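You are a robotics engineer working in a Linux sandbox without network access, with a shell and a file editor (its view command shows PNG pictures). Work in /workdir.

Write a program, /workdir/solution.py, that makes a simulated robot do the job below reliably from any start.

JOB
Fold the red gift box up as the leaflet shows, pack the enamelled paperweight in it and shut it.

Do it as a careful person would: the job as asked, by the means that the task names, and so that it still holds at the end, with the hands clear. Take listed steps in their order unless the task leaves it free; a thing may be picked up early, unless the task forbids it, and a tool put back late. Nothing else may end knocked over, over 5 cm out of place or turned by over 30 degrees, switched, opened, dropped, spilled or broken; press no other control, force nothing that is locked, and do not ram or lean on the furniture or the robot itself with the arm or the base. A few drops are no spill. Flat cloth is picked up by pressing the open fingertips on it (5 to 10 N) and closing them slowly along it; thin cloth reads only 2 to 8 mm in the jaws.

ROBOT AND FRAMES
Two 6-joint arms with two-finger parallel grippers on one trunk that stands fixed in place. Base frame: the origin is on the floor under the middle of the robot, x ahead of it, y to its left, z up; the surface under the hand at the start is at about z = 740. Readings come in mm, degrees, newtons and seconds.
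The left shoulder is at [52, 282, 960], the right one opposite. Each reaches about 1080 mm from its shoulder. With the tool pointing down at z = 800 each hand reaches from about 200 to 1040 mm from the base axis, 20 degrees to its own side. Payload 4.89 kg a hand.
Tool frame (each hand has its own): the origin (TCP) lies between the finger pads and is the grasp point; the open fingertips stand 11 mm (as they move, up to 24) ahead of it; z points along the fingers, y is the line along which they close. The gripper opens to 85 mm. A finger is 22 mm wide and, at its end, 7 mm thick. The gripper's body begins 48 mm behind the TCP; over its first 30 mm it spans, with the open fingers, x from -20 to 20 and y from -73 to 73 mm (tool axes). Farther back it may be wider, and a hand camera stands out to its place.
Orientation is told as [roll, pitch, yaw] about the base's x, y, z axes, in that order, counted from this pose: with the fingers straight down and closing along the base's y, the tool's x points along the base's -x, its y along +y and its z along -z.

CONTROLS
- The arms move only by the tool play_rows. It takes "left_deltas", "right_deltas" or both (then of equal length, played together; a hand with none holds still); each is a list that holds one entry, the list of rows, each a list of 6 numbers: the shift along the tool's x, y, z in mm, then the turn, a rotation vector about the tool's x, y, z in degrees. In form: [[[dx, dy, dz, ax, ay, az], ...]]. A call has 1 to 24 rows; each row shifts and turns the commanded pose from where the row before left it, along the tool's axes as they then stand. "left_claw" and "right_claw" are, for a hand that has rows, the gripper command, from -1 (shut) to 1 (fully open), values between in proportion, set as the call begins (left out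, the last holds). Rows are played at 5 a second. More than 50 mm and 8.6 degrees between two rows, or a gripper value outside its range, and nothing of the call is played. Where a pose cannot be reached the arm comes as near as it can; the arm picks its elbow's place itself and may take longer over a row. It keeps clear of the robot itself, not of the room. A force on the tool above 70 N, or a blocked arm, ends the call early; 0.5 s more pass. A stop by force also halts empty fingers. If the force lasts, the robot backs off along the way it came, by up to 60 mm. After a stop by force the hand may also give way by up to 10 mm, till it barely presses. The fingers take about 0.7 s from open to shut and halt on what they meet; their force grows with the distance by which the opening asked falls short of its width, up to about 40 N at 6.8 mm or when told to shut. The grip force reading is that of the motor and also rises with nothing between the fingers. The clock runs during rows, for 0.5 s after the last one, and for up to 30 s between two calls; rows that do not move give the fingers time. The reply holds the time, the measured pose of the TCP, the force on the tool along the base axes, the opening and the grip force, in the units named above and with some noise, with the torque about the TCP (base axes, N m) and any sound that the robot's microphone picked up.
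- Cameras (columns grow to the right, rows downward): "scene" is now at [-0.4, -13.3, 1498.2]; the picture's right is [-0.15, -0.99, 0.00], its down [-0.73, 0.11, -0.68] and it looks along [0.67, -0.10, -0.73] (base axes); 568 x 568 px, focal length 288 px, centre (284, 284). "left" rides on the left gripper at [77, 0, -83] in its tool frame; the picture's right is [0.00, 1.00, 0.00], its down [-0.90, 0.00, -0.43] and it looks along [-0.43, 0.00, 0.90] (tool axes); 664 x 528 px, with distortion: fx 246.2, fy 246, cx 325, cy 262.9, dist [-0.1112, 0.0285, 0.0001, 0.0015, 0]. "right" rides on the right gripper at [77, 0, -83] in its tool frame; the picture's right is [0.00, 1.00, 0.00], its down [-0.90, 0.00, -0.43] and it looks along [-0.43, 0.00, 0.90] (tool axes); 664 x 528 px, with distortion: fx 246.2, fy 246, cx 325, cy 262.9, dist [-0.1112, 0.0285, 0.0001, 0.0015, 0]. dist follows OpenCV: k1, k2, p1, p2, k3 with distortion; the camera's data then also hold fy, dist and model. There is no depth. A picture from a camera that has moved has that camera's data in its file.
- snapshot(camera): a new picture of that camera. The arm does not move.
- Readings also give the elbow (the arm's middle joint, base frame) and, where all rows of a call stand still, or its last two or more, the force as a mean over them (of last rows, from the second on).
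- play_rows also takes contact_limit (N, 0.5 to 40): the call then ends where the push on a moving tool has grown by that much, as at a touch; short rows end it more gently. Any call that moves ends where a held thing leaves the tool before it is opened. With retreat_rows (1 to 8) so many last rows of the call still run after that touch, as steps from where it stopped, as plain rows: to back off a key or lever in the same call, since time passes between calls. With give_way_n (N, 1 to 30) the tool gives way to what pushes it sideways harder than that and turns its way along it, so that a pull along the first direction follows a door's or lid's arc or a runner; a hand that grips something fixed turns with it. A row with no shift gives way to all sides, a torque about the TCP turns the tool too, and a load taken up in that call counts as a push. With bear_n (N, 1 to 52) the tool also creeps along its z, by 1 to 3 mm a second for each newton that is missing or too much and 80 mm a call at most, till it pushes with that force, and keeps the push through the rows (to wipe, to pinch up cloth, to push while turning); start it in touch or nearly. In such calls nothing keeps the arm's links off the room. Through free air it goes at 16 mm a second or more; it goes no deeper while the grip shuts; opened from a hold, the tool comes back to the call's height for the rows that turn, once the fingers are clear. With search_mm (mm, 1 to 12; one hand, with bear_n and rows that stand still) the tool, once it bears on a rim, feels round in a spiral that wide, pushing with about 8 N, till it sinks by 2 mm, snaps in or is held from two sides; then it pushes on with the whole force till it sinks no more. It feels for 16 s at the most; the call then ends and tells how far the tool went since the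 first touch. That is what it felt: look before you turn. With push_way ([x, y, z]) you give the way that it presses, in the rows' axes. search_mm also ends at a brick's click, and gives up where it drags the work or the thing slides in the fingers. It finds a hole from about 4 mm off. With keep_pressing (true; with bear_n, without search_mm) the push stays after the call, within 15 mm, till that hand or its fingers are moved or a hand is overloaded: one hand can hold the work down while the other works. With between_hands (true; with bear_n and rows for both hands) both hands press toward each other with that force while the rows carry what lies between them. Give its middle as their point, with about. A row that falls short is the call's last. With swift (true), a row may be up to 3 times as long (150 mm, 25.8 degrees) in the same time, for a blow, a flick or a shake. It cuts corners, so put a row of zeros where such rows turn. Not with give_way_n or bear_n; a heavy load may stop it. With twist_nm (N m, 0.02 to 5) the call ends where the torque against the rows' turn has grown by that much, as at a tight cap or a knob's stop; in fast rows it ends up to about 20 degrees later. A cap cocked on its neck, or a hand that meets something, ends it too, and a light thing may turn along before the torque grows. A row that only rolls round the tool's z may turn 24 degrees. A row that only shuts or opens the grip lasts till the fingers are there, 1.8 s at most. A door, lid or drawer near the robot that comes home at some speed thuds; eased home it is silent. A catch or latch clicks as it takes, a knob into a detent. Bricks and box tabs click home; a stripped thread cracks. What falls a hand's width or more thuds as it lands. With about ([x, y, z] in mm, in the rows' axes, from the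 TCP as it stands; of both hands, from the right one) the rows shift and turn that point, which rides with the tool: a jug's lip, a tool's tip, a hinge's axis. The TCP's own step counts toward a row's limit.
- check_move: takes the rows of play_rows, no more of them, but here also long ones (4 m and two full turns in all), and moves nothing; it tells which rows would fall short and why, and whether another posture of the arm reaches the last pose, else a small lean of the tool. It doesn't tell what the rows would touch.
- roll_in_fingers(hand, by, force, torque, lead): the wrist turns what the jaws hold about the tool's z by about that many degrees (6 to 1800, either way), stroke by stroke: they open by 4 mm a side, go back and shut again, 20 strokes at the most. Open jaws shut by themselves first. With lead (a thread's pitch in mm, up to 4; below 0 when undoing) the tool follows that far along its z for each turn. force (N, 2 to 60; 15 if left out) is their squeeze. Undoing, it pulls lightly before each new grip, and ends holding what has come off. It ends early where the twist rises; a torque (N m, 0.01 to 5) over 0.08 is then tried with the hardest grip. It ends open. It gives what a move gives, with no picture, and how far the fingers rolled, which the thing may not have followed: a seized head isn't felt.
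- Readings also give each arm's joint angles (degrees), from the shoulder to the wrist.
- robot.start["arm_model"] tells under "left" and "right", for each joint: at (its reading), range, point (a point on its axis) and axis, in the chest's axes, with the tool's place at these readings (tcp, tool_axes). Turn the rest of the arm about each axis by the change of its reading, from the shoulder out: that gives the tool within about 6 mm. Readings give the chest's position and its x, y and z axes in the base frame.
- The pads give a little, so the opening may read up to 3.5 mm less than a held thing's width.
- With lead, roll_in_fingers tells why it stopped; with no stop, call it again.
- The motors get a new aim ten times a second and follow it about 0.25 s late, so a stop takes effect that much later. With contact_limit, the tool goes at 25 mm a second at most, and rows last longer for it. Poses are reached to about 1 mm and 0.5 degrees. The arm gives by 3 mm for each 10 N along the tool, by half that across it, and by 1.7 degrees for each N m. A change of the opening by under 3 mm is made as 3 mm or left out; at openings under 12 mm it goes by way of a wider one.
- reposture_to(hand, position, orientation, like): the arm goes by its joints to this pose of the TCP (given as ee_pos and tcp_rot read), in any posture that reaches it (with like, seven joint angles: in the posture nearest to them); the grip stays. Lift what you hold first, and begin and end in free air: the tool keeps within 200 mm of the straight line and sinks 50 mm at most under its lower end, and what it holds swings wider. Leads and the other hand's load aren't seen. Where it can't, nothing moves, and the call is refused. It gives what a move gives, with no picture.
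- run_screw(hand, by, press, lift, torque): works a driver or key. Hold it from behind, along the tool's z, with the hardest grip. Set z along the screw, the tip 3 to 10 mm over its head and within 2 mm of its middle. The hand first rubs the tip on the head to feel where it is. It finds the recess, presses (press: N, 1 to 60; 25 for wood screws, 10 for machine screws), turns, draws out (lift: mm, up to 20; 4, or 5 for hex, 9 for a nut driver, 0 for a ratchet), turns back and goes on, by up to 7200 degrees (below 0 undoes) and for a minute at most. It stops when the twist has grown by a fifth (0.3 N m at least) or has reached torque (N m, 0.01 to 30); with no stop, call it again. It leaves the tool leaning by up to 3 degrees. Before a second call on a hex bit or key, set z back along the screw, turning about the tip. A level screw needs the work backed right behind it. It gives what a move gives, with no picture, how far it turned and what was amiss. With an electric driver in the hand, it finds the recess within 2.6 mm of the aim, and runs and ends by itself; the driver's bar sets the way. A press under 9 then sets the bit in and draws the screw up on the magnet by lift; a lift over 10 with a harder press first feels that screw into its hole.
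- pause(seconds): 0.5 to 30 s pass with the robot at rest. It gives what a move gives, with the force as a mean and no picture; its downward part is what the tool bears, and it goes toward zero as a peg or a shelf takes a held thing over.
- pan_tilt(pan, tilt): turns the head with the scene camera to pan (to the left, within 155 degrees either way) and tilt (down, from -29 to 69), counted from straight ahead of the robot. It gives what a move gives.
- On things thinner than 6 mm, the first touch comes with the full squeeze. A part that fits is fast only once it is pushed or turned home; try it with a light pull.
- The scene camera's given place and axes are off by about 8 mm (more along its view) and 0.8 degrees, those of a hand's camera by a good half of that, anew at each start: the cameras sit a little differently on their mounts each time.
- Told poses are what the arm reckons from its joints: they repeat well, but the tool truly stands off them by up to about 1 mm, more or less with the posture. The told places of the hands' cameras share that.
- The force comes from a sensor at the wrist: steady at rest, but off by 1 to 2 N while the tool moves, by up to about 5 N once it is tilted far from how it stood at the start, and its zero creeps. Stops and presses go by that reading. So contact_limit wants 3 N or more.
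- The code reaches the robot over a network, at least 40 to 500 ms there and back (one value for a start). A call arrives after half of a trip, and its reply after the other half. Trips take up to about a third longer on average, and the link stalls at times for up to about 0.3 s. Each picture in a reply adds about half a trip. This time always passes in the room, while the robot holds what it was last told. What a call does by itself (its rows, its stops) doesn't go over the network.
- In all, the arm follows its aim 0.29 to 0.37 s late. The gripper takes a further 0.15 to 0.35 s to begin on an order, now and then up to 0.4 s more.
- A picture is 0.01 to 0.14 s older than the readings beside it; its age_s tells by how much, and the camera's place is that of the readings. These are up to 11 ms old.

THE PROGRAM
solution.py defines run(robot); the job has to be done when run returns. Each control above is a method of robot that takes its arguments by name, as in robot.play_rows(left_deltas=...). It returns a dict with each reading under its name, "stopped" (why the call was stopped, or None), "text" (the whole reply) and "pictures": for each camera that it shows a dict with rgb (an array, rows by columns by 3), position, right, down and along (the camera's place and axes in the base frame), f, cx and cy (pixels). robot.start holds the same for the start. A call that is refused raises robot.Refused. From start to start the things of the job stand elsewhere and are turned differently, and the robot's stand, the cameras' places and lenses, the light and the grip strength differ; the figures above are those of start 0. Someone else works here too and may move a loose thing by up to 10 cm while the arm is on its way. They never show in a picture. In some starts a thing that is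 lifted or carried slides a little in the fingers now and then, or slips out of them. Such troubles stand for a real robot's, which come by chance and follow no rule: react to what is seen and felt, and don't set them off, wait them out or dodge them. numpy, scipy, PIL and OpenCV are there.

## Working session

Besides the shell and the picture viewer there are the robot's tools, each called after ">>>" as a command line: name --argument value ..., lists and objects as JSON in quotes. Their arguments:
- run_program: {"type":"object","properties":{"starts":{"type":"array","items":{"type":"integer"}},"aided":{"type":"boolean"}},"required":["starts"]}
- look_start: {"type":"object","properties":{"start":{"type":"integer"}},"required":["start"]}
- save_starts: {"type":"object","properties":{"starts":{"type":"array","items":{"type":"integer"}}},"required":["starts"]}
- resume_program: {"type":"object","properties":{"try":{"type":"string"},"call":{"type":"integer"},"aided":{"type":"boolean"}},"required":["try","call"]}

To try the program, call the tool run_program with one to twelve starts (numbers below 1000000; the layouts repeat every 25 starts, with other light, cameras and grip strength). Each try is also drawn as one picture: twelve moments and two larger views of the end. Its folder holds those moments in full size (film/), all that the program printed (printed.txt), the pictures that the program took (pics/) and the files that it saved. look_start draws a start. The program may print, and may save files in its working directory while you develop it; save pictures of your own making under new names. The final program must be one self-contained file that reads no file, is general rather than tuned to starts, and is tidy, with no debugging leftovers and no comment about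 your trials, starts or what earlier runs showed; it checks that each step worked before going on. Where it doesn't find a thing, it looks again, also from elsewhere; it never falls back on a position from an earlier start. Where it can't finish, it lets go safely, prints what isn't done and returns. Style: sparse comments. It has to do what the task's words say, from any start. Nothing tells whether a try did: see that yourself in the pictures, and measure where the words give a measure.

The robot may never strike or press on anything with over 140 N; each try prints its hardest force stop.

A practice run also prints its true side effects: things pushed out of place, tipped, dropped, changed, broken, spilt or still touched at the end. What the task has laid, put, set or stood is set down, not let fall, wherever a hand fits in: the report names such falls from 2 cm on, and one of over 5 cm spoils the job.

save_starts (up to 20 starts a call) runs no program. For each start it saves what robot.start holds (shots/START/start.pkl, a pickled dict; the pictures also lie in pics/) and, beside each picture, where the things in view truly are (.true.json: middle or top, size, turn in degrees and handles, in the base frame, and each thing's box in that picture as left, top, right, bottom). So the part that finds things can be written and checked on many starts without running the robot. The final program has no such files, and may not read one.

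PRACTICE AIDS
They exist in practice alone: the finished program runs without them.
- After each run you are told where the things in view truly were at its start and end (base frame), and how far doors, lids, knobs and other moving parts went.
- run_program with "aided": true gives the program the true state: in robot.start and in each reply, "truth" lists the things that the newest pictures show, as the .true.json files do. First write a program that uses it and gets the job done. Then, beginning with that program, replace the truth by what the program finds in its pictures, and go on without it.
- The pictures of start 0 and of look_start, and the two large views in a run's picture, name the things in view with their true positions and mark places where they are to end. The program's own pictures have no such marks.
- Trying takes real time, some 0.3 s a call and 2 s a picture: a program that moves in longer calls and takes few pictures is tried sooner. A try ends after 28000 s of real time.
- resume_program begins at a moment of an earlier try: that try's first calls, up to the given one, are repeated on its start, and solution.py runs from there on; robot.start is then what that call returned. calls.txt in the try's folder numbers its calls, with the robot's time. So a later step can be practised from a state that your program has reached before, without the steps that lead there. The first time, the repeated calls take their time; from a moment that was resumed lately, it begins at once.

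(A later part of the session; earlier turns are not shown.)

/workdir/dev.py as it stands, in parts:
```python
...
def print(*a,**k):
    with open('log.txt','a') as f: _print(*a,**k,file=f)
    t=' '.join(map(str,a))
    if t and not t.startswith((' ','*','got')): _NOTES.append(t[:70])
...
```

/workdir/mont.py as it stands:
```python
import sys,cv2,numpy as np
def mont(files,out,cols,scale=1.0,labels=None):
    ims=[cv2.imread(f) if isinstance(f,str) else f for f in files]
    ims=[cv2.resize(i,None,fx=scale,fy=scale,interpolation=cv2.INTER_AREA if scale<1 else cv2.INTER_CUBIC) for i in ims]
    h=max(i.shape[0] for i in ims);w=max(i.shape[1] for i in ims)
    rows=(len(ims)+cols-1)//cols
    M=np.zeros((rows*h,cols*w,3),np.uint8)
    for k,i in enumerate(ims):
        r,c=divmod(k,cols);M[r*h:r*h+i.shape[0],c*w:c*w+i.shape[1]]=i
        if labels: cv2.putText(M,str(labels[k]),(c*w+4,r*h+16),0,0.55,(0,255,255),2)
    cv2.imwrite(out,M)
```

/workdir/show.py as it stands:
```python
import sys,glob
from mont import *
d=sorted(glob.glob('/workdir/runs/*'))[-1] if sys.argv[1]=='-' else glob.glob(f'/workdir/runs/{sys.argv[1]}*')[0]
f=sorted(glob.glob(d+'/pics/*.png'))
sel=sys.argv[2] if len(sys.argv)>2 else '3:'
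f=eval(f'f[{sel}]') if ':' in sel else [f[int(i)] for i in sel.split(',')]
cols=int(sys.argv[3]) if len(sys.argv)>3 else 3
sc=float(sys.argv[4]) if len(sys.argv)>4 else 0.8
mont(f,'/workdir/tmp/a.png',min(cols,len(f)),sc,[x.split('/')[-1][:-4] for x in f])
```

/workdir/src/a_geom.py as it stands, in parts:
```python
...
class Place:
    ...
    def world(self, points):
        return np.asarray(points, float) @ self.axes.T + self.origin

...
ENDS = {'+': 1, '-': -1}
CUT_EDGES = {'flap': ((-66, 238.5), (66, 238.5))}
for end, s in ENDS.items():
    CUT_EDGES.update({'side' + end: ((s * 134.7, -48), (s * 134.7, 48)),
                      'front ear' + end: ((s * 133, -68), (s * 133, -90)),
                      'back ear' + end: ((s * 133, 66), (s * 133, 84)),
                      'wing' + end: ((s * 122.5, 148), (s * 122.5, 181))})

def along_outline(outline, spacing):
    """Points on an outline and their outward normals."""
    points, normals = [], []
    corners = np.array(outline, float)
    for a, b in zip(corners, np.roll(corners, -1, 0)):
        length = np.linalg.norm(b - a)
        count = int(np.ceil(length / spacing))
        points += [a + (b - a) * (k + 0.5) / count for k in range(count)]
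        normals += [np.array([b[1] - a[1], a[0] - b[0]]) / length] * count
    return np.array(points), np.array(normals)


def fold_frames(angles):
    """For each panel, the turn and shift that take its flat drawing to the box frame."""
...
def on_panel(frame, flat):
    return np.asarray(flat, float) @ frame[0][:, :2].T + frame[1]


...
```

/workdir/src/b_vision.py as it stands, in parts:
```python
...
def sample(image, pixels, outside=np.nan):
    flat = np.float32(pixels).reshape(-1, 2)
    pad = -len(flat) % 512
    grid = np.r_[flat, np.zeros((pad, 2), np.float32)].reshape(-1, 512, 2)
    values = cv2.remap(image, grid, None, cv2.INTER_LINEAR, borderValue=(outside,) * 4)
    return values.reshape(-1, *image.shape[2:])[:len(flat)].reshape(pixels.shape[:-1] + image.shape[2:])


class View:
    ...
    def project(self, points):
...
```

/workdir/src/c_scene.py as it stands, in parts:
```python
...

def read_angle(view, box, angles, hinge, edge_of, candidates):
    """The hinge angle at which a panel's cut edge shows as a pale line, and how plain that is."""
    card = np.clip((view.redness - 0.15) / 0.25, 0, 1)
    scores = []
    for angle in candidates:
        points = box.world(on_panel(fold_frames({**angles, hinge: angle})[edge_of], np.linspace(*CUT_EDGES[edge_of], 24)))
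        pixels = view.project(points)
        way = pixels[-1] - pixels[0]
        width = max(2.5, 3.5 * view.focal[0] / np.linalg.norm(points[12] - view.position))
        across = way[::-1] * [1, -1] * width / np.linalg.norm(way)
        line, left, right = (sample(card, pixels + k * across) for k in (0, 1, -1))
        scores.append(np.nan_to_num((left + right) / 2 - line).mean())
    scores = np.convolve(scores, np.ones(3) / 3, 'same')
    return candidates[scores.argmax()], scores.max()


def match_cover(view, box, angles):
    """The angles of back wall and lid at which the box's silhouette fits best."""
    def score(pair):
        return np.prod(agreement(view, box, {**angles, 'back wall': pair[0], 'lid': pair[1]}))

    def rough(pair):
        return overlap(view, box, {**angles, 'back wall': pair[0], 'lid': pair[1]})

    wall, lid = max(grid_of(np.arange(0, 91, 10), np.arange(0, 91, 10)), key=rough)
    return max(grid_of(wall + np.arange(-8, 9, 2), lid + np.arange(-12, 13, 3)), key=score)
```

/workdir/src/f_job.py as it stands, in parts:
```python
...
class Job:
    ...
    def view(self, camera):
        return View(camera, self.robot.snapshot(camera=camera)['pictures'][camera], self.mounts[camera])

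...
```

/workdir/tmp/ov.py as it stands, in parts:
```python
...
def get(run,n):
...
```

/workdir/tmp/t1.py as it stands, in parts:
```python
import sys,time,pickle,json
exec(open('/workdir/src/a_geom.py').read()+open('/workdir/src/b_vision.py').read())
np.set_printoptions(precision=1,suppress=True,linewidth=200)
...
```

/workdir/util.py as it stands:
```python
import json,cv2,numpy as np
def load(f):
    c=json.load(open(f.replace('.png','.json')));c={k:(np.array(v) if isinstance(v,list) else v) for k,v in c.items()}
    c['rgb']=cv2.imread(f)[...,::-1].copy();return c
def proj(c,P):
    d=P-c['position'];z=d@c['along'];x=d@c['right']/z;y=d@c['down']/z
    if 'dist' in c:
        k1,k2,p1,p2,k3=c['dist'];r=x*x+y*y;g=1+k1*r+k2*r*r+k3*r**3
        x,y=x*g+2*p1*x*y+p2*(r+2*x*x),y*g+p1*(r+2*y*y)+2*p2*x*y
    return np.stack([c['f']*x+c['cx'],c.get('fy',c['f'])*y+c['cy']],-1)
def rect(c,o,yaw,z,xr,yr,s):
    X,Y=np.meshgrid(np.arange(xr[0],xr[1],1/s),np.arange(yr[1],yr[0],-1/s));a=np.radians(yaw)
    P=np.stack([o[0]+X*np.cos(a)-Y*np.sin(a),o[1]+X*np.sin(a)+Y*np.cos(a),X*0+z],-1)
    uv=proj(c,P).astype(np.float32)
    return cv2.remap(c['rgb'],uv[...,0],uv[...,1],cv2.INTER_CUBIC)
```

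View /workdir/tmp/a.png

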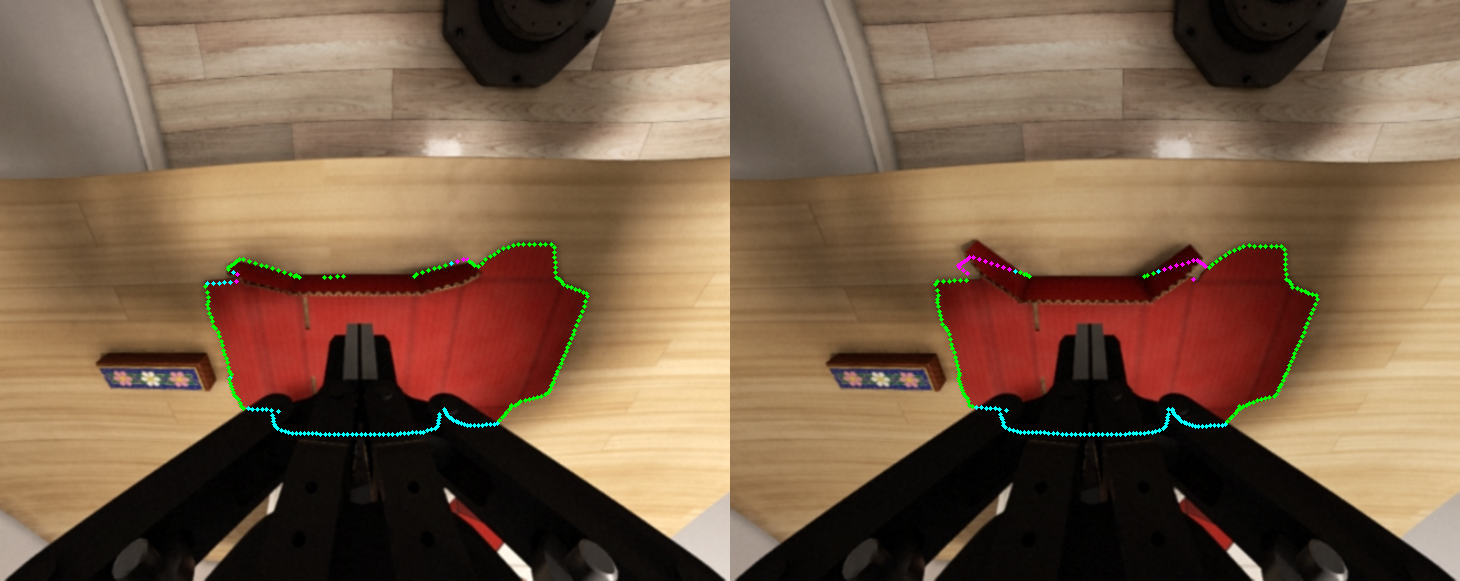

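```bash
cd /workdir; cat > tmp/t8.py <<'EOF'
import sys; sys.path.insert(0,'/workdir/tmp')
from ov import *
import os
data=[]
if os.path.exists('/workdir/tmp/angles.pkl') and len(sys.argv)<2: data=pickle.load(open('/workdir/tmp/angles.pkl','rb'))
else:
  for d in sorted(glob.glob('/workdir/runs/0[2-9]*')):
    for f in sorted(glob.glob(d+'/look_*.pkl')):
        k=pickle.load(open(f,'rb')); tag=k['tag']
        if tag in CUT_EDGES and tag in k['loose'] and tag in k['truth'] and k['angles'].get(tag,0)>40:
            try: v,b,k,pic=get(os.path.basename(d),f[-7:-4])
            except Exception as e: continue
            data.append((os.path.basename(d),f[-7:-4]))
  pickle.dump(data,open('/workdir/tmp/angles.pkl','wb'))
print(len(data))
def scores(view, box, angles, name, candidates):
    out=[]
    for angle in candidates:
        points = box.world(on_panel(fold_frames({**angles, name: angle})[name], np.linspace(*CUT_EDGES[name], 24)))
        pixels = view.project(points)
        way = pixels[-1] - pixels[0]
        width = max(2.5, 3.5 * view.focal[0] / np.linalg.norm(points[12] - view.position))
        across = way[::-1] * [1, -1] * width / np.linalg.norm(way)
        line, left, right = (np.nan_to_num(sample(view.redness, pixels + k * across)) for k in (0, 1, -1))
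        out.append([(np.minimum(left,right)-line).mean(), min(left.mean(),right.mean())-line.mean()])
    return np.array(out)
for run,n in data:
    v,b,k,pic=get(run,n); A=dict(k['angles']); s=''
    for name in sorted(k['loose'],key=lambda n:'side' not in n):
        if name not in CUT_EDGES: continue
        c=np.arange(0,140,1.5); t=k['truth'][name]['now']
        old,q=read_angle(v,b,A,name,name,c)
        sc=scores(v,b,A,name,c)[:,1]; sc=np.convolve(sc,np.ones(3)/3,'same'); new=c[sc.argmax()]
        rival=sc[np.abs(c-new)>12].max()
        A[name]=new
        s+=f' | {name} true{t:.0f} old{old-t:+.0f} new{new-t:+.0f} q{sc.max():.2f}/{rival:.2f}'
    print(run[:3],run[9:],n,s)
EOF
python3 tmp/t8.py x
```

```text
77
037 4 046  | side+ true89 old+2 new+2 q0.20/0.00
037 4 084  | side- true88 old+1 new+2 q0.17/0.00
037 4 102  | side+ true83 old-4 new+37 q0.01/0.00 | front ear+ true92 old+4 new+4 q0.18/0.00
037 4 111  | side- true81 old-0 new-27 q0.00/-0.00 | front ear- true94 old-1 new+1 q0.15/0.00
037 4 129  | side+ true85 old-4 new+35 q0.03/0.00 | back ear+ true94 old+5 new+5 q0.20/0.01
037 4 145  | side- true84 old+0 new+30 q0.01/0.00 | back ear- true93 old+2 new+2 q0.21/0.01
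039 4 072  | wing+ true93 old-1 new-39 q0.00/0.00
039 4 100  | wing- true91 old+2 new+2 q0.21/0.00
039 4 130  | flap true57 old+1 new+15 q0.01/0.00
041 12 047  | side- true89 old+1 new+1 q0.18/0.00
041 12 076  | side+ true87 old-0 new+15 q0.02/0.00
041 12 094  | side+ true81 old-3 new+39 q0.01/0.00 | front ear+ true94 old+3 new+4 q0.08/0.00
041 16 046  | side- true88 old+0 new+0 q0.23/-0.00
041 16 084  | side+ true87 old-2 new+45 q0.00/0.00
041 16 113  | side+ true82 old-4 new+38 q0.01/-0.00 | front ear+ true94 old+5 new+5 q0.11/-0.00
041 16 122  | side- true80 old+1 new+11 q0.00/0.00 | front ear- true92 old+1 new+3 q0.07/0.00
041 16 140  | side+ true80 old-2 new+37 q0.02/0.01 | back ear+ true99 old+17 new+20 q0.08/0.01
041 16 175  | side- true82 old-1 new+10 q0.01/0.00 | back ear- true92 old+4 new+2 q0.25/0.00
041 16 275  | wing+ true94 old-1 new-13 q0.00/0.00
041 16 305  | wing- true91 old+0 new+2 q0.21/0.00
041 16 334  | flap true59 old+1 new+15 q0.01/0.00
041 7 057  | side- true89 old+1 new+1 q0.23/0.00
041 7 122  | side+ true86 old-1 new+17 q0.01/0.00
041 7 140  | side+ true79 old-4 new+41 q0.01/0.00 | front ear+ true93 old+4 new+4 q0.16/0.00
041 7 149  | side- true81 old+0 new+9 q0.01/0.00 | front ear- true91 old+2 new+3 q0.08/0.00
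041 7 167  | side+ true80 old-4 new+40 q0.01/0.00 | back ear+ true94 old+6 new+6 q0.16/0.01
041 7 183  | side- true84 old+0 new-51 q0.00/0.00 | back ear- true92 old-92 new+28 q0.00/0.00
041 7 261  | wing+ true90 old-0 new+15 q0.01/0.00
041 7 289  | wing- true90 old+1 new+1 q0.22/0.01
041 7 319  | flap true56 old+1 new+15 q0.01/0.00
041 9 046  | side- true89 old+2 new+2 q0.18/0.00
041 9 086  | side+ true88 old-1 new+16 q0.00/0.00
041 9 113  | side+ true82 old-4 new+38 q0.00/0.00 | front ear+ true98 old+11 new+10 q0.08/0.01
041 9 122  | side- true83 old-0 new-14 q0.00/-0.00 | front ear- true95 old+1 new+1 q0.20/0.01
041 9 152  | side+ true83 old-4 new+34 q0.02/0.01 | back ear+ true92 old+5 new+5 q0.23/0.00
041 9 168  | side- true85 old+0 new+29 q0.00/0.00 | back ear- true92 old+4 new+4 q0.24/0.00
041 9 246  | wing+ true92 old+0 new+48 q0.00/0.00
041 9 275  | wing- true92 old+1 new+1 q0.20/-0.00
041 9 305  | flap true57 old+2 new+18 q0.00/0.00
043 0 048  | side- true87 old-2 new-2 q0.18/0.00
043 0 086  | side+ true86 old-1 new-5 q0.01/0.00
043 0 104  | side+ true77 old-4 new+46 q0.01/0.00 | front ear+ true91 old+4 new+4 q0.14/0.01
043 0 113  | side- true78 old+0 new+10 q0.01/0.00 | front ear- true91 old-1 new-1 q0.02/0.00
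043 0 131  | side+ true78 old-3 new+44 q0.03/0.01 | back ear+ true90 old+1 new-0 q0.12/0.01
043 0 147  | side- true78 old-0 new+10 q0.02/0.00 | back ear- true91 old+2 new+0 q0.24/0.01
043 0 223  | wing+ true91 old-1 new+14 q0.01/0.00
043 0 252  | wing- true91 old+1 new+1 q0.21/0.00
043 0 284  | flap true55 old+1 new+16 q0.01/0.01
043 12 047  | side- true88 old-1 new-1 q0.19/0.00
043 12 076  | side+ true87 old-2 new+19 q0.01/0.00
043 12 094  | side+ true78 old-3 new+42 q0.01/-0.00 | front ear+ true91 old+5 new+5 q0.13/0.00
043 12 103  | side- true78 old+0 new+10 q0.01/0.00 | front ear- true91 old+1 new+1 q0.09/-0.00
043 12 121  | side+ true78 old-3 new+38 q0.03/0.01 | back ear+ true92 old-91 new+4 q0.14/0.00
043 12 137  | side- true79 old-1 new+10 q0.05/0.01 | back ear- true91 old+3 new+3 q0.25/0.00
043 12 217  | wing+ true92 old-0 new-5 q0.00/0.00
043 12 246  | wing- true90 old+1 new+1 q0.19/0.00
043 12 276  | flap true57 old+2 new+15 q0.01/0.00
043 21 059  | side+ true87 old-1 new-1 q0.17/0.00
043 21 097  | side- true87 old-0 new-0 q0.17/0.01
043 21 115  | side+ true78 old-4 new+46 q0.01/0.00 | front ear+ true91 old+5 new+4 q0.12/0.00
043 21 124  | side- true79 old+1 new+10 q0.01/0.00 | front ear- true92 old+1 new+1 q0.05/-0.00
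043 21 142  | side+ true77 old-4 new+43 q0.03/-0.00 | back ear+ true90 old+1 new-0 q0.18/0.00
043 21 158  | side- true78 old-1 new+11 q0.04/0.00 | back ear- true91 old+0 new+0 q0.27/0.01
043 21 236  | wing+ true89 old-0 new-5 q0.00/0.00
043 21 264  | wing- true90 old+1 new+3 q0.20/0.00
043 21 294  | flap true56 old+1 new+14 q0.01/0.00
043 8 059  | side- true87 old+0 new+0 q0.23/0.00
043 8 100  | side+ true86 old-1 new-4 q0.00/0.00
043 8 118  | side+ true77 old-4 new+46 q0.01/0.00 | front ear+ true93 old+3 new+3 q0.19/0.00
043 8 127  | side- true78 old+0 new+9 q0.01/0.00 | front ear- true90 old+0 new+0 q0.05/0.01
043 8 145  | side+ true77 old-3 new+43 q0.02/0.00 | back ear+ true92 old+3 new+3 q0.13/0.01
043 8 161  | side- true78 old-0 new+9 q0.04/0.01 | back ear- true91 old+0 new+0 q0.26/0.00
043 8 241  | wing+ true91 old+0 new-70 q0.01/0.01
043 8 269  | wing- true92 old+1 new+1 q0.21/0.01
043 8 299  | flap true57 old+1 new+15 q0.01/0.01
043 9 046  | side- true88 old-24 new-0 q0.17/0.00
043 9 065  | side- true95 old-30 new+2 q0.18/0.00
```

View /workdir/runs/043_start12/film.png

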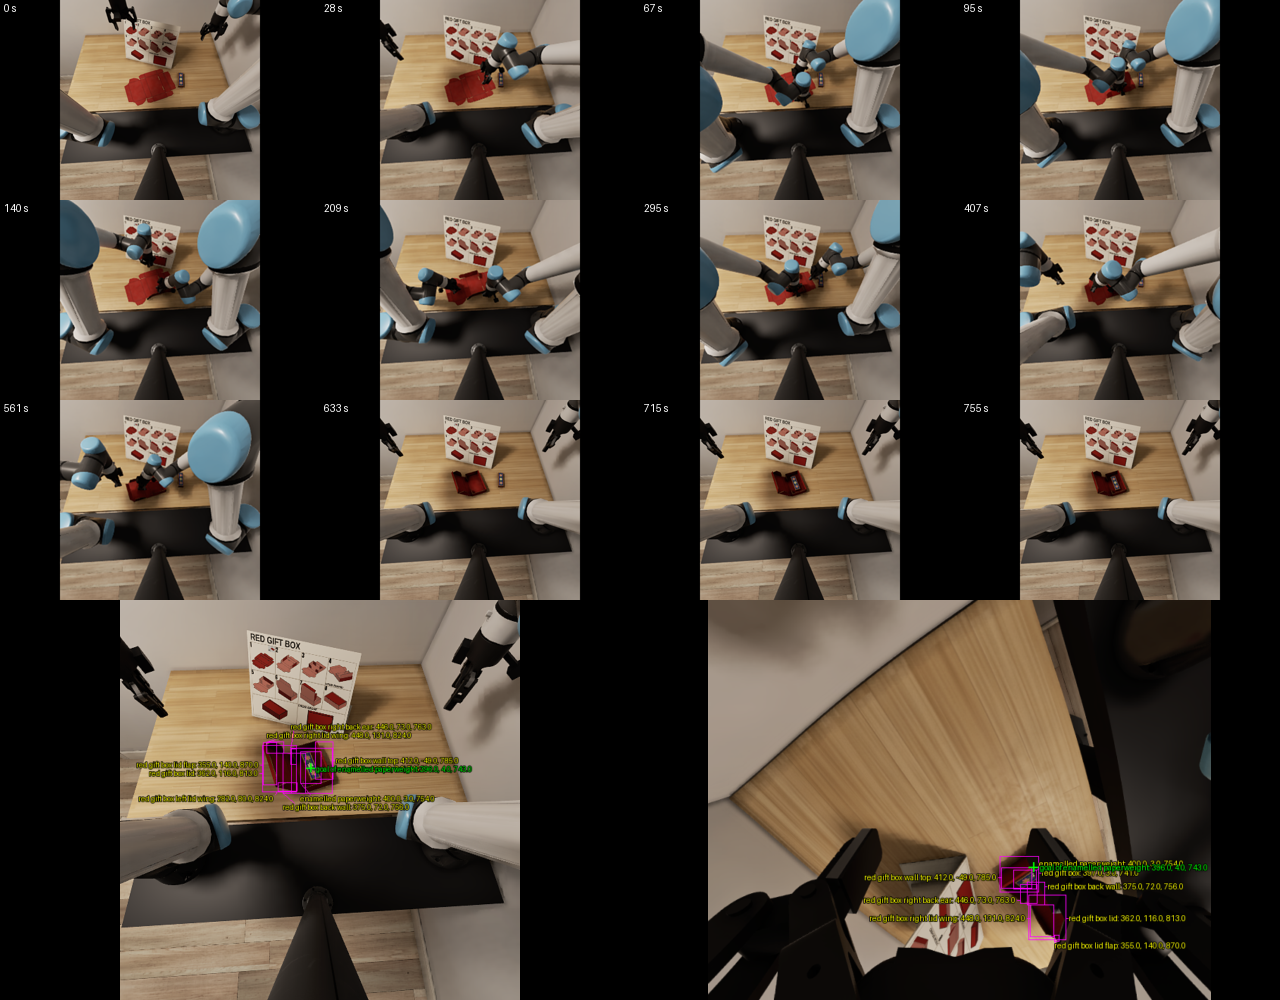

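```bash
cd /workdir; python3 tmp/ov.py 041_start7 183,149; cp tmp/a.png tmp/b.png; python3 tmp/ov.py 043_start12 121,103; python3 -c "
from mont import *
mont(['tmp/b.png','tmp/a.png'],'tmp/a.png',1,1.0)"
```

```text
/workdir/runs/041_start7/pics/219_left.png (np.int64(171), np.float64(0.9884393063583815)) {'side-': 81, 'front ear-': 93, 'back ear-': 90, 'side+': 86, 'front ear+': 94, 'back ear+': 100} {'side-', 'back ear-'}
/workdir/runs/041_start7/pics/181_right.png (np.int64(151), np.float64(0.8988095238095238)) {'side-': 90, 'front ear-': 90, 'back ear-': -19, 'side+': 75, 'front ear+': 94, 'back ear+': -19} {'front ear-', 'side-'}
[-0.  0.  0.] -0.0 (np.int64(151), np.float64(0.8988095238095238))
[-0. -0.  0.] -0.0 (np.int64(151), np.float64(0.8988095238095238))
/workdir/runs/043_start12/pics/151_left.png (np.int64(203), np.float64(0.9950980392156863)) {'side-': 78, 'front ear-': 92, 'back ear-': -19, 'side+': 75, 'front ear+': 92, 'back ear+': 90} {'side+', 'back ear+'}
/workdir/runs/043_start12/pics/130_right.png (np.int64(147), np.float64(0.9130434782608695)) {'side-': 87, 'front ear-': 90, 'back ear-': -19, 'side+': 75, 'front ear+': 92, 'back ear+': -19} {'side-', 'front ear-'}
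[ 0. -0.  0.] -0.0 (np.int64(147), np.float64(0.9130434782608695))
[ 0. -0.  0.] -0.0 (np.int64(147), np.float64(0.9130434782608695))
```

View /workdir/tmp/a.png

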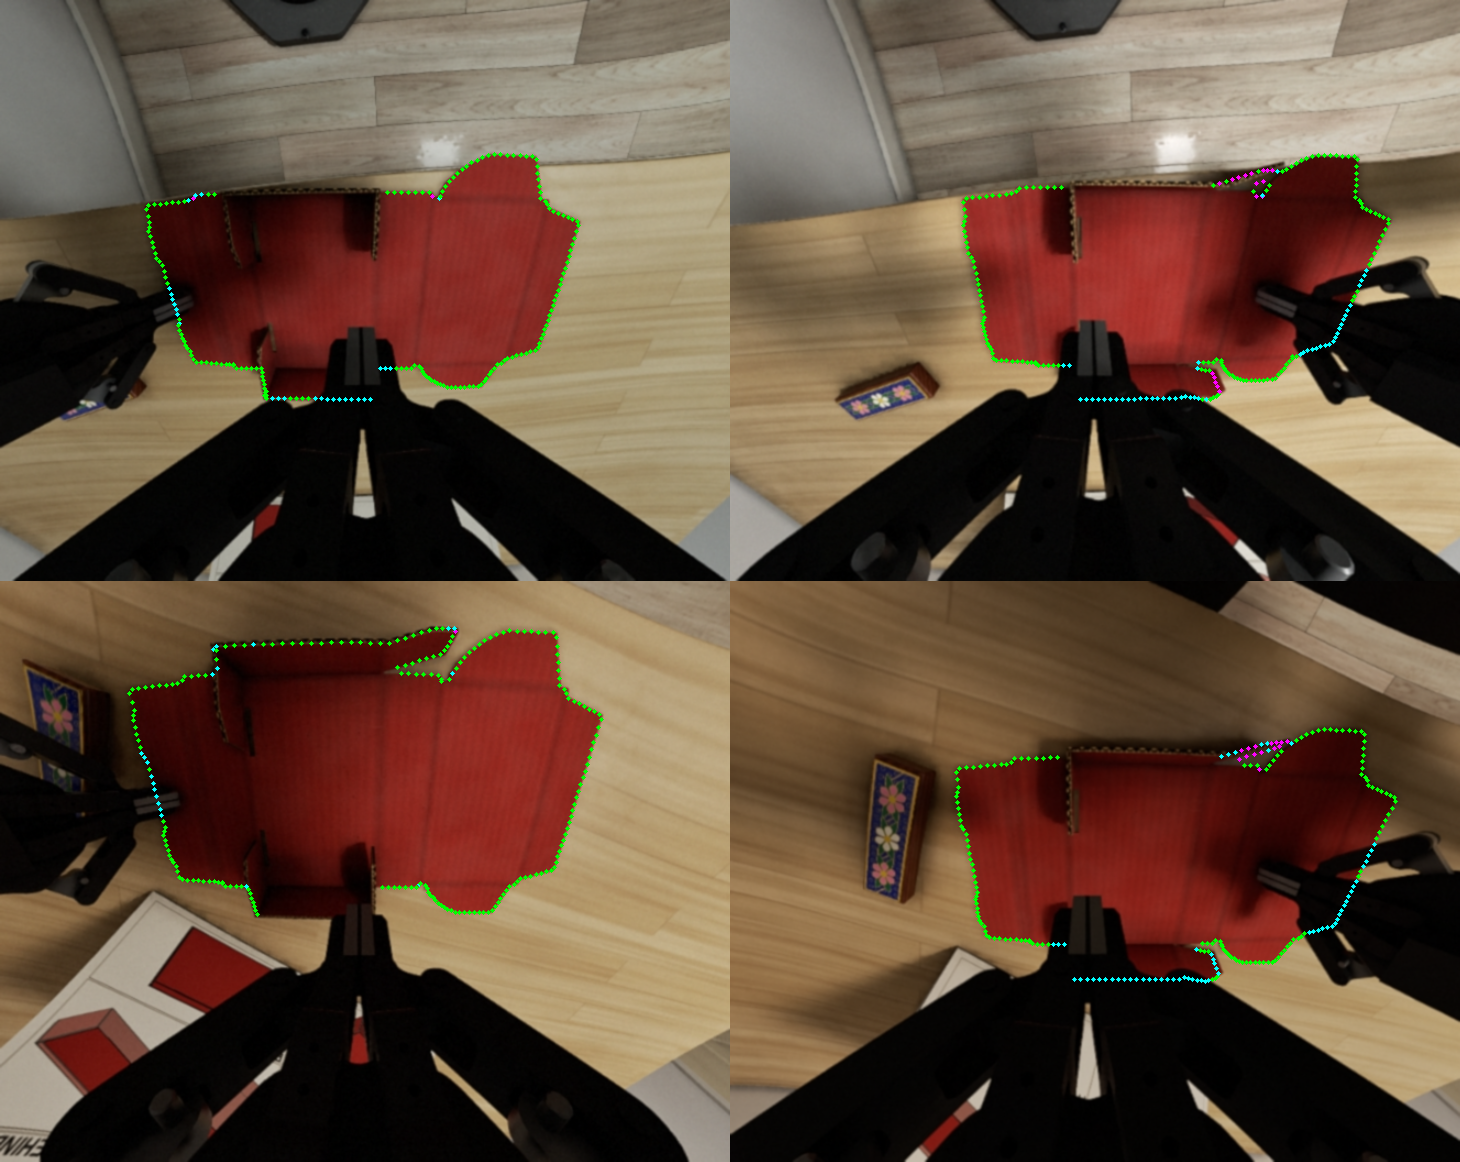

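```bash
cd /workdir; python3 - <<'EOF'
import re
s=open('src/c_scene.py').read()
a=s.index('def read_angle'); b=s.index('def match_cover')
s=s[:a]+'''def read_angle(view, box, angles, name):
    """The angle at which a panel's cut edge shows as a pale line on card or, failing that, as its rim."""
    card = np.clip((view.redness - 0.15) / 0.25, 0, 1)
    candidates, scores = np.arange(-60 if 'ear' in name else 0, 140, 1.5), []
    for angle in candidates:
        points = box.world(on_panel(fold_frames({**angles, name: angle})[name], np.linspace(*CUT_EDGES[name], 24)))
        pixels = view.project(points)
        way = pixels[-1] - pixels[0]
        width = max(2.5, 3.5 * view.focal[0] / np.linalg.norm(points[12] - view.position))
        probes = pixels + np.multiply.outer([0, 1, -1], way[::-1] * [1, -1] * width / np.linalg.norm(way))[:, None]
        line, *beside = sample(view.redness, probes, 0).mean(1)
        rim, *around = sample(card, probes, 0).mean(1)
        scores.append(np.mean(around) - rim + 4 * max(min(beside) - line, 0))
    return candidates[np.convolve(scores, np.ones(3), 'same').argmax()]


'''+s[b:]
open('src/c_scene.py','w').write(s)
EOF
cat > tmp/t8.py <<'EOF'
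import sys; sys.path.insert(0,'/workdir/tmp')
from ov import *
import os
data=[]
for d in sorted(glob.glob('/workdir/runs/0[2-9]*')):
    if len(sys.argv)>1 and not os.path.basename(d).startswith(sys.argv[1]): continue
    for f in sorted(glob.glob(d+'/look_*.pkl')):
        k=pickle.load(open(f,'rb')); tag=k['tag']
        if tag in CUT_EDGES and tag in k['loose'] and tag in k['truth'] and k['angles'].get(tag,0)>40:
            data.append((os.path.basename(d),f[-7:-4]))
E={}
for run,n in data:
    try: v,b,k,pic=get(run,n)
    except Exception: continue
    A=dict(k['angles']); names=sorted([x for x in k['loose'] if x in CUT_EDGES],key=lambda n:'side' not in n)
    if k['tag'].startswith('side'): names=[k['tag'],'front ear'+k['tag'][-1],'back ear'+k['tag'][-1]]
    for name in names:
        t=k['truth'][name]['now']; A[name]=read_angle(v,b,A,name)
        E.setdefault((k['tag'],name),[]).append(round(A[name]-t))
for k in sorted(E): print(k,E[k])
EOF
python3 tmp/t8.py
```

```text
('back ear+', 'back ear+') [4, 6, -150, 5, 48, -1, 48, 44]
('back ear+', 'side+') [-4, -2, -4, -4, -3, -3, -4, -3]
('back ear-', 'back ear-') [2, 2, 2, 4, 0, 3, 0, 0]
('back ear-', 'side-') [0, -1, 0, 0, 0, 10, -1, 0]
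('flap', 'flap') [1, 1, 1, 2, 1, 2, 1, 1]
('front ear+', 'front ear+') [0, 2, 2, 1, 1, 0, 44, -1, 0]
('front ear+', 'side+') [-4, -3, -4, -4, -4, -4, -3, -4, -4]
('front ear-', 'front ear-') [2, 3, 2, 2, 1, 2, 1, 2]
('front ear-', 'side-') [0, 1, 0, 0, 0, 0, 1, 0]
('side+', 'back ear+') [-2, 34, 32, 0, 32, 0, 1, 1, 0]
('side+', 'front ear+') [-2, 29, 28, 27, 29, 34, 34, 0, 32]
('side+', 'side+') [2, 0, -2, -1, -1, -1, -2, -1, -1]
('side-', 'back ear-') [-2, 0, -1, 0, -1, 2, 0, 1, -1, 1, -4]
('side-', 'front ear-') [-1, 0, 1, 2, 2, -2, -1, 0, 1, -2, 1]
('side-', 'side-') [2, 1, 0, 1, 2, -2, -1, 0, 0, 0, 2]
('wing+', 'wing+') [-1, -1, 0, 0, -1, 0, 0, 0]
('wing-', 'wing-') [2, 2, 1, 1, 1, 1, 1, 1]
```

```bash
cd /workdir; python3 - <<'EOF'
s=open('src/c_scene.py').read()
s=s.replace('''        rim, *around = sample(card, probes, 0).mean(1)
        scores.append(np.mean(around) - rim + 4 * max(min(beside) - line, 0))
''','''        rim, *around = sample(card, probes, 0) * (sample(view.clear, probes, 0).max(0) > 0.5)
        scores.append(np.mean(around) - rim.mean() + 4 * max(min(beside) - line, 0))
''')
open('src/c_scene.py','w').write(s)
EOF
python3 tmp/t8.py
```

```text
('back ear+', 'back ear+') [2, 5, -151, 5, 0, -1, 48, 44]
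('back ear+', 'side+') [-2, -4, -2, -4, -4, -4, -4, -3]
('back ear-', 'back ear-') [2, 2, 2, 4, 0, 3, 0, 0]
('back ear-', 'side-') [0, -1, 0, 0, 0, 10, -1, 0]
('flap', 'flap') [1, 1, 1, 2, 1, 2, 1, 1]
('front ear+', 'front ear+') [0, 2, 2, 1, 1, 0, 0, -1, 0]
('front ear+', 'side+') [-4, -3, -4, -4, -4, -4, -3, -4, -4]
('front ear-', 'front ear-') [2, 3, 2, 2, 1, 2, 1, 2]
('front ear-', 'side-') [0, 1, 0, 0, 0, 0, 1, 0]
('side+', 'back ear+') [-2, 34, 32, 0, 32, 0, 1, 1, 0]
('side+', 'front ear+') [-2, 29, 2, 0, 29, 0, 34, 0, 32]
('side+', 'side+') [2, 0, -2, -1, -1, -1, -2, -1, -1]
('side-', 'back ear-') [-2, 0, -1, 0, -1, 2, 0, 1, 1, 1, -4]
('side-', 'front ear-') [-1, 0, 1, 2, 2, -2, -1, 0, 1, -2, 1]
('side-', 'side-') [2, 1, 0, 1, 2, -2, -1, 0, 0, 0, 2]
('wing+', 'wing+') [-1, -1, 0, 0, -1, 0, 0, 0]
('wing-', 'wing-') [2, 2, 1, 1, 1, 1, 1, 1]
```

```bash
cd /workdir; python3 - <<'EOF'
s=open('src/c_scene.py').read()
a=s.index('def read_angle'); b=s.index('def match_cover')
s=s[:a]+'''def read_angle(view, box, angles, name):
    """The angle at which a panel's cut edge shows as a pale line on the card or as its rim; 0 if it does not show."""
    card = np.clip((view.redness - 0.15) / 0.25, 0, 1)
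    candidates, scores = np.arange(0, 126, 1.5), []
    for angle in candidates:
        points = box.world(on_panel(fold_frames({**angles, name: angle})[name], np.linspace(*CUT_EDGES[name], 24)))
        pixels = view.project(points)
        way = pixels[-1] - pixels[0]
        width = max(2.5, 3.5 * view.focal[0] / np.linalg.norm(points[12] - view.position))
        probes = pixels + np.multiply.outer([0, 1, -1], way[::-1] * [1, -1] * width / np.linalg.norm(way))[:, None]
        line, *beside = sample(view.redness, probes, 0).mean(1)
        rim, *around = sample(card, probes, 0).mean(1)
        scores.append(4 * max(min(beside) - line, 0) + (np.mean(around) - rim) * ('ear' not in name))
    scores = np.convolve(scores, np.ones(3) / 3, 'same')
    return candidates[scores.argmax()] if scores.max() > 0.1 else 0.0


'''+s[b:]
open('src/c_scene.py','w').write(s)
s=open('tmp/t8.py').read()
s=s.replace("    if k['tag'].startswith('side'): names=[k['tag'],'front ear'+k['tag'][-1],'back ear'+k['tag'][-1]]\n","")
open('tmp/t8.py','w').write(s)
EOF
python3 tmp/t8.py
```

```text
('back ear+', 'back ear+') [-94, 6, -94, -92, -90, -92, -90, -92]
('back ear+', 'side+') [-4, -2, -4, -4, -3, -3, -4, -3]
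('back ear-', 'back ear-') [0, 2, 2, 4, 0, 3, 0, 0]
('back ear-', 'side-') [0, -1, 0, 0, 0, 10, -1, 0]
('flap', 'flap') [1, 1, 1, 2, 1, 2, 1, 1]
('front ear+', 'front ear+') [0, 0, 0, -93, 1, -91, -91, -91, -93]
('front ear+', 'side+') [-4, -3, -4, -4, -4, -4, -3, -4, -4]
('front ear-', 'front ear-') [2, 3, 2, 2, 1, 2, 1, 0]
('front ear-', 'side-') [0, 1, 0, 0, 0, 0, 1, 0]
('side+', 'side+') [2, 0, -2, -1, -1, -1, -2, -1, -1]
('side-', 'side-') [2, 1, 0, 1, 2, -2, -1, 0, 0, 0, 2]
('wing+', 'wing+') [-1, -1, 0, 0, -1, 0, 0, 0]
('wing-', 'wing-') [2, 2, 1, 1, 1, 1, 1, 1]
```

```bash
cd /workdir; python3 - <<'EOF'
s=open('src/a_geom.py').read()
s=s.replace("((s * 133, -68), (s * 133, -90))","((s * 133, -91), (s * 124, -108))").replace("((s * 133, 66), (s * 133, 84))","((s * 133, 84), (s * 125, 101))")
open('src/a_geom.py','w').write(s)
EOF
python3 tmp/t8.py
```

```text
('back ear+', 'back ear+') [1, 3, 2, 2, 0, 1, 1, 2]
('back ear+', 'side+') [-4, -2, -4, -4, -3, -3, -4, -3]
('back ear-', 'back ear-') [0, 0, 1, 2, 0, 2, 0, 0]
('back ear-', 'side-') [0, -1, 0, 0, 0, 10, -1, 0]
('flap', 'flap') [1, 1, 1, 2, 1, 2, 1, 1]
('front ear+', 'front ear+') [1, 2, 0, 0, -1, -1, 0, -1, 0]
('front ear+', 'side+') [-4, -3, -4, -4, -4, -4, -3, -4, -4]
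('front ear-', 'front ear-') [2, 1, 2, 1, -91, -91, 1, -90]
('front ear-', 'side-') [0, 1, 0, 0, 0, 0, 1, 0]
('side+', 'side+') [2, 0, -2, -1, -1, -1, -2, -1, -1]
('side-', 'side-') [2, 1, 0, 1, 2, -2, -1, 0, 0, 0, 2]
('wing+', 'wing+') [-1, -1, 0, 0, -1, 0, 0, 0]
('wing-', 'wing-') [2, 2, 1, 1, 1, 1, 1, 1]
```

```bash
cd /workdir; python3 - <<'EOF'
s=open('src/a_geom.py').read()
a=s.index("CUT_EDGES = {"); b=s.index("def along_outline")
s=s[:a]+'''CUT_EDGES = {'flap': [(-66, 238.5), (66, 238.5)]}
for end, s in ENDS.items():
    CUT_EDGES.update({'side' + end: [(s * 134.7, -48), (s * 134.7, 48)],
                      'front ear' + end: [(s * 133, -68), (s * 133, -91), (s * 124, -108)],
                      'back ear' + end: [(s * 133, 66), (s * 133, 84), (s * 125, 101)],
                      'wing' + end: [(s * 122.5, 148), (s * 122.5, 181)]})


'''+s[b:]
open('src/a_geom.py','w').write(s)
s=open('src/c_scene.py').read()
a=s.index('def read_angle'); b=s.index('def match_cover')
s=s[:a]+'''def read_angle(view, box, angles, name):
    """The angle at which a panel's cut edge shows as a pale line on the card or as its rim; 0 if it does not show."""
    card = np.clip((view.redness - 0.15) / 0.25, 0, 1)

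    def plainness(angle, start, end):
        points = box.world(on_panel(fold_frames({**angles, name: angle})[name], np.linspace(start, end, 24)))
        pixels = view.project(points)
        way = pixels[-1] - pixels[0]
        width = max(2.5, 3.5 * view.focal[0] / np.linalg.norm(points[12] - view.position))
        probes = pixels + np.multiply.outer([0, 1, -1], way[::-1] * [1, -1] * width / np.linalg.norm(way))[:, None]
        line, *beside = sample(view.redness, probes, 0).mean(1)
        rim, *around = sample(card, probes, 0).mean(1)
        return 4 * max(min(beside) - line, 0) + (np.mean(around) - rim) * ('ear' not in name)

    candidates, edge = np.arange(0, 126, 1.5), CUT_EDGES[name]
    scores = [sum(plainness(angle, *ends) for ends in zip(edge, edge[1:])) for angle in candidates]
    scores = np.convolve(scores, np.ones(3) / 3, 'same')
    return candidates[scores.argmax()] if scores.max() > 0.1 else 0.0


'''+s[b:]
open('src/c_scene.py','w').write(s)
EOF
python3 tmp/t8.py; grep -h -B1 -A0 "@.* [lr] \[ *-\?3[78]\.[0-9] *-\?4[01]" runs/043*/log.txt | grep -v "^--" | awk 'NR%2==1' | cut -c1-120 | head -20
```

```text
('back ear+', 'back ear+') [1, 3, 2, 2, 0, 1, 1, 2]
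('back ear+', 'side+') [-4, -2, -4, -4, -3, -3, -4, -3]
('back ear-', 'back ear-') [0, 2, 1, 2, 0, 2, 0, 0]
('back ear-', 'side-') [0, -1, 0, 0, 0, 10, -1, 0]
('flap', 'flap') [1, 1, 1, 2, 1, 2, 1, 1]
('front ear+', 'front ear+') [0, 2, 0, 0, 1, -1, 0, -1, 0]
('front ear+', 'side+') [-4, -3, -4, -4, -4, -4, -3, -4, -4]
('front ear-', 'front ear-') [2, 1, 2, 1, 1, 2, 1, 0]
('front ear-', 'side-') [0, 1, 0, 0, 0, 0, 1, 0]
('side+', 'side+') [2, 0, -2, -1, -1, -1, -2, -1, -1]
('side-', 'side-') [2, 1, 0, 1, 2, -2, -1, 0, 0, 0, 2]
('wing+', 'wing+') [-1, -1, 0, 0, -1, 0, 0, 0]
('wing-', 'wing-') [2, 2, 1, 1, 1, 1, 1, 1]
      @100 r [ 67.  -28.5   7.1] F[-0.7 -0.5  0.1] w0 s+=80 fe+=156
      @103 r [ 37.6 -40.9 130.3] F[-0.  -0.3  0. ] w0 s+=77 fe+=91
      @111 r [-37.8 -41.1   7.5] F[-0.5 -0.1  0.3] w0 fe-=118
      @129 l [38.3 41.5  7.2] F[ 0.3  0.2 -0.5] w0 be+=114
      @143 l [-67.   28.6   7.2] F[ 1.3  0.4 -0.4] w0 be-=157
      @146 l [-38.4  41.5 130. ] F[ 0.6 -0.   0. ] w0 be-=91
      @93 r [ 37.7 -41.1 130.2] F[-0.3  0.1 -0.1] w0 fe+=91
      @101 r [-38.2 -41.    7.3] F[-0.2 -0.3  0.2] w0 fe-=118
      @117 l [67.4 29.   7.1] F[-1.7  0.2  0.4] w0 be+=158
      @120 l [ 38.3  40.3 129.6] F[-1.4  0.2  0.9] w0 be+=92
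      @135 l [-38.2  41.3   6.8] F[-2.   0.3  0.6] w0 be-=114
      @111 r [ 66.7 -28.4   6.8] F[-1.  -0.3  1.1] w0 s+=80 fe+=156
      @114 r [ 37.3 -40.9 129.5] F[ 0.1 -0.5  0.4] w0 s+=78 fe+=91
      @123 r [-38.8 -40.3 130.2] F[-0.3 -0.8  0.7] w0 s-=79 fe-=92
      @141 l [ 37.6  41.8 129.4] F[0.  0.4 0.6] w0 be+=90
      @156 l [-37.8  40.7   7.1] F[-0.7  0.8  1. ] w0 be-=114
      @114 r [ 67.5 -29.1   6.5] F[-0.7  0.2 -0.6] w0 s+=78 fe+=159
      @123 r [-67.3 -29.    7.1] F[ 0.7  0.1 -0.3] w0 s-=79 fe-=155
      @126 r [-38.3 -40.7 130.6] F[ 0.3  0.2 -0.1] w0 s-=78 fe-=90
      @143 l [38.2 40.9  6.5] F[0.2 0.2 0.1] w0 be+=114
```

```bash
cd /workdir; ls runs | head -12; ls runs/001*/pics runs/002*/pics | head -40; ls *.png tmp/*.png
```

```text
003_start17
004_start4
005_start4
006_start4
007_start4
008_start4
009_start4
010_start3
011_start3
012_start11
013_start11
014_start11
tmp/a.png
tmp/b.png
tmp/m.pngls: cannot access 'runs/001*/pics': No such file or directory
ls: cannot access 'runs/002*/pics': No such file or directory
ls: cannot access '*.png': No such file or directory
```

```bash
cd /workdir; ls runs/003_start17/pics runs/004_start4/pics | head -40; python3 - <<'EOF'
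import cv2,glob
im=cv2.imread('/workdir/runs/043_start12/pics/000_scene.png'); print(im.shape)
cv2.imwrite('/workdir/tmp/b.png',im)
EOF
python3 show.py 003 0:9 3 .6
```

```text
runs/003_start17/pics:
000_left.json
000_left.png
000_right.json
000_right.png
000_scene.json
000_scene.png
002_left.json
002_left.png
004_left.json
004_left.png
007_left.json
007_left.png
009_left.json
009_left.png
011_left.json
011_left.png
014_left.json
014_left.png
016_left.json
016_left.png
018_left.json
018_left.png
019_scene.json
019_scene.png

runs/004_start4/pics:
000_left.json
000_left.png
000_right.json
000_right.png
000_scene.json
000_scene.png
017_right.json
017_right.png
034_right.json
034_right.png
035_left.json
035_left.png
036_scene.json
(568, 568, 3)
```

View /workdir/tmp/a.png

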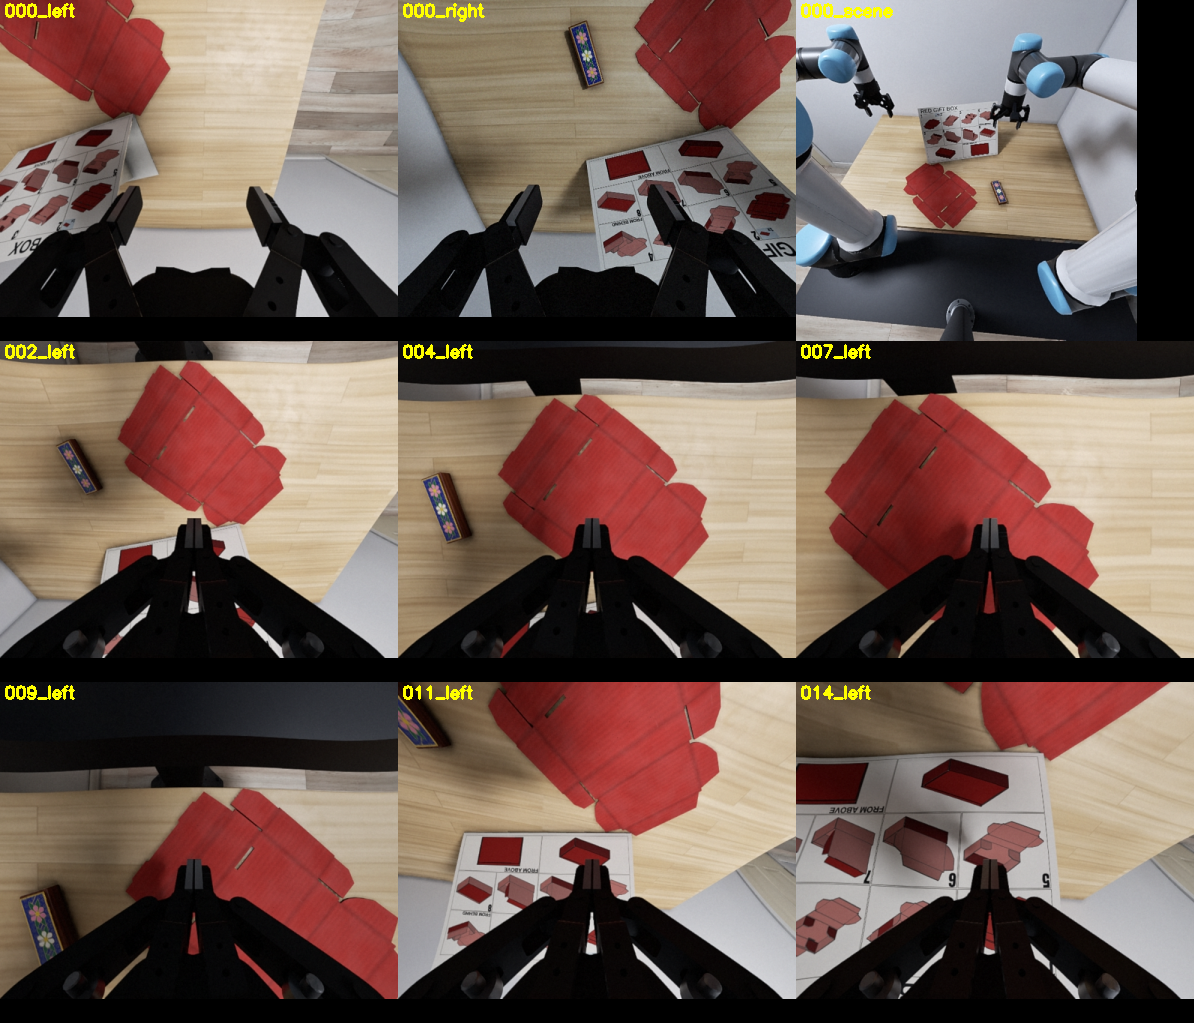

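```bash
cd /workdir; python3 - <<'EOF'
import cv2,numpy as np
ims=[cv2.resize(cv2.imread(f'runs/003_start17/pics/{n}_left.png')[::-1,::-1],None,fx=1.3,fy=1.3,interpolation=cv2.INTER_CUBIC) for n in ('016','018')]
cv2.imwrite('tmp/a.png',np.hstack(ims))
EOF
```

```text
(no output)
```

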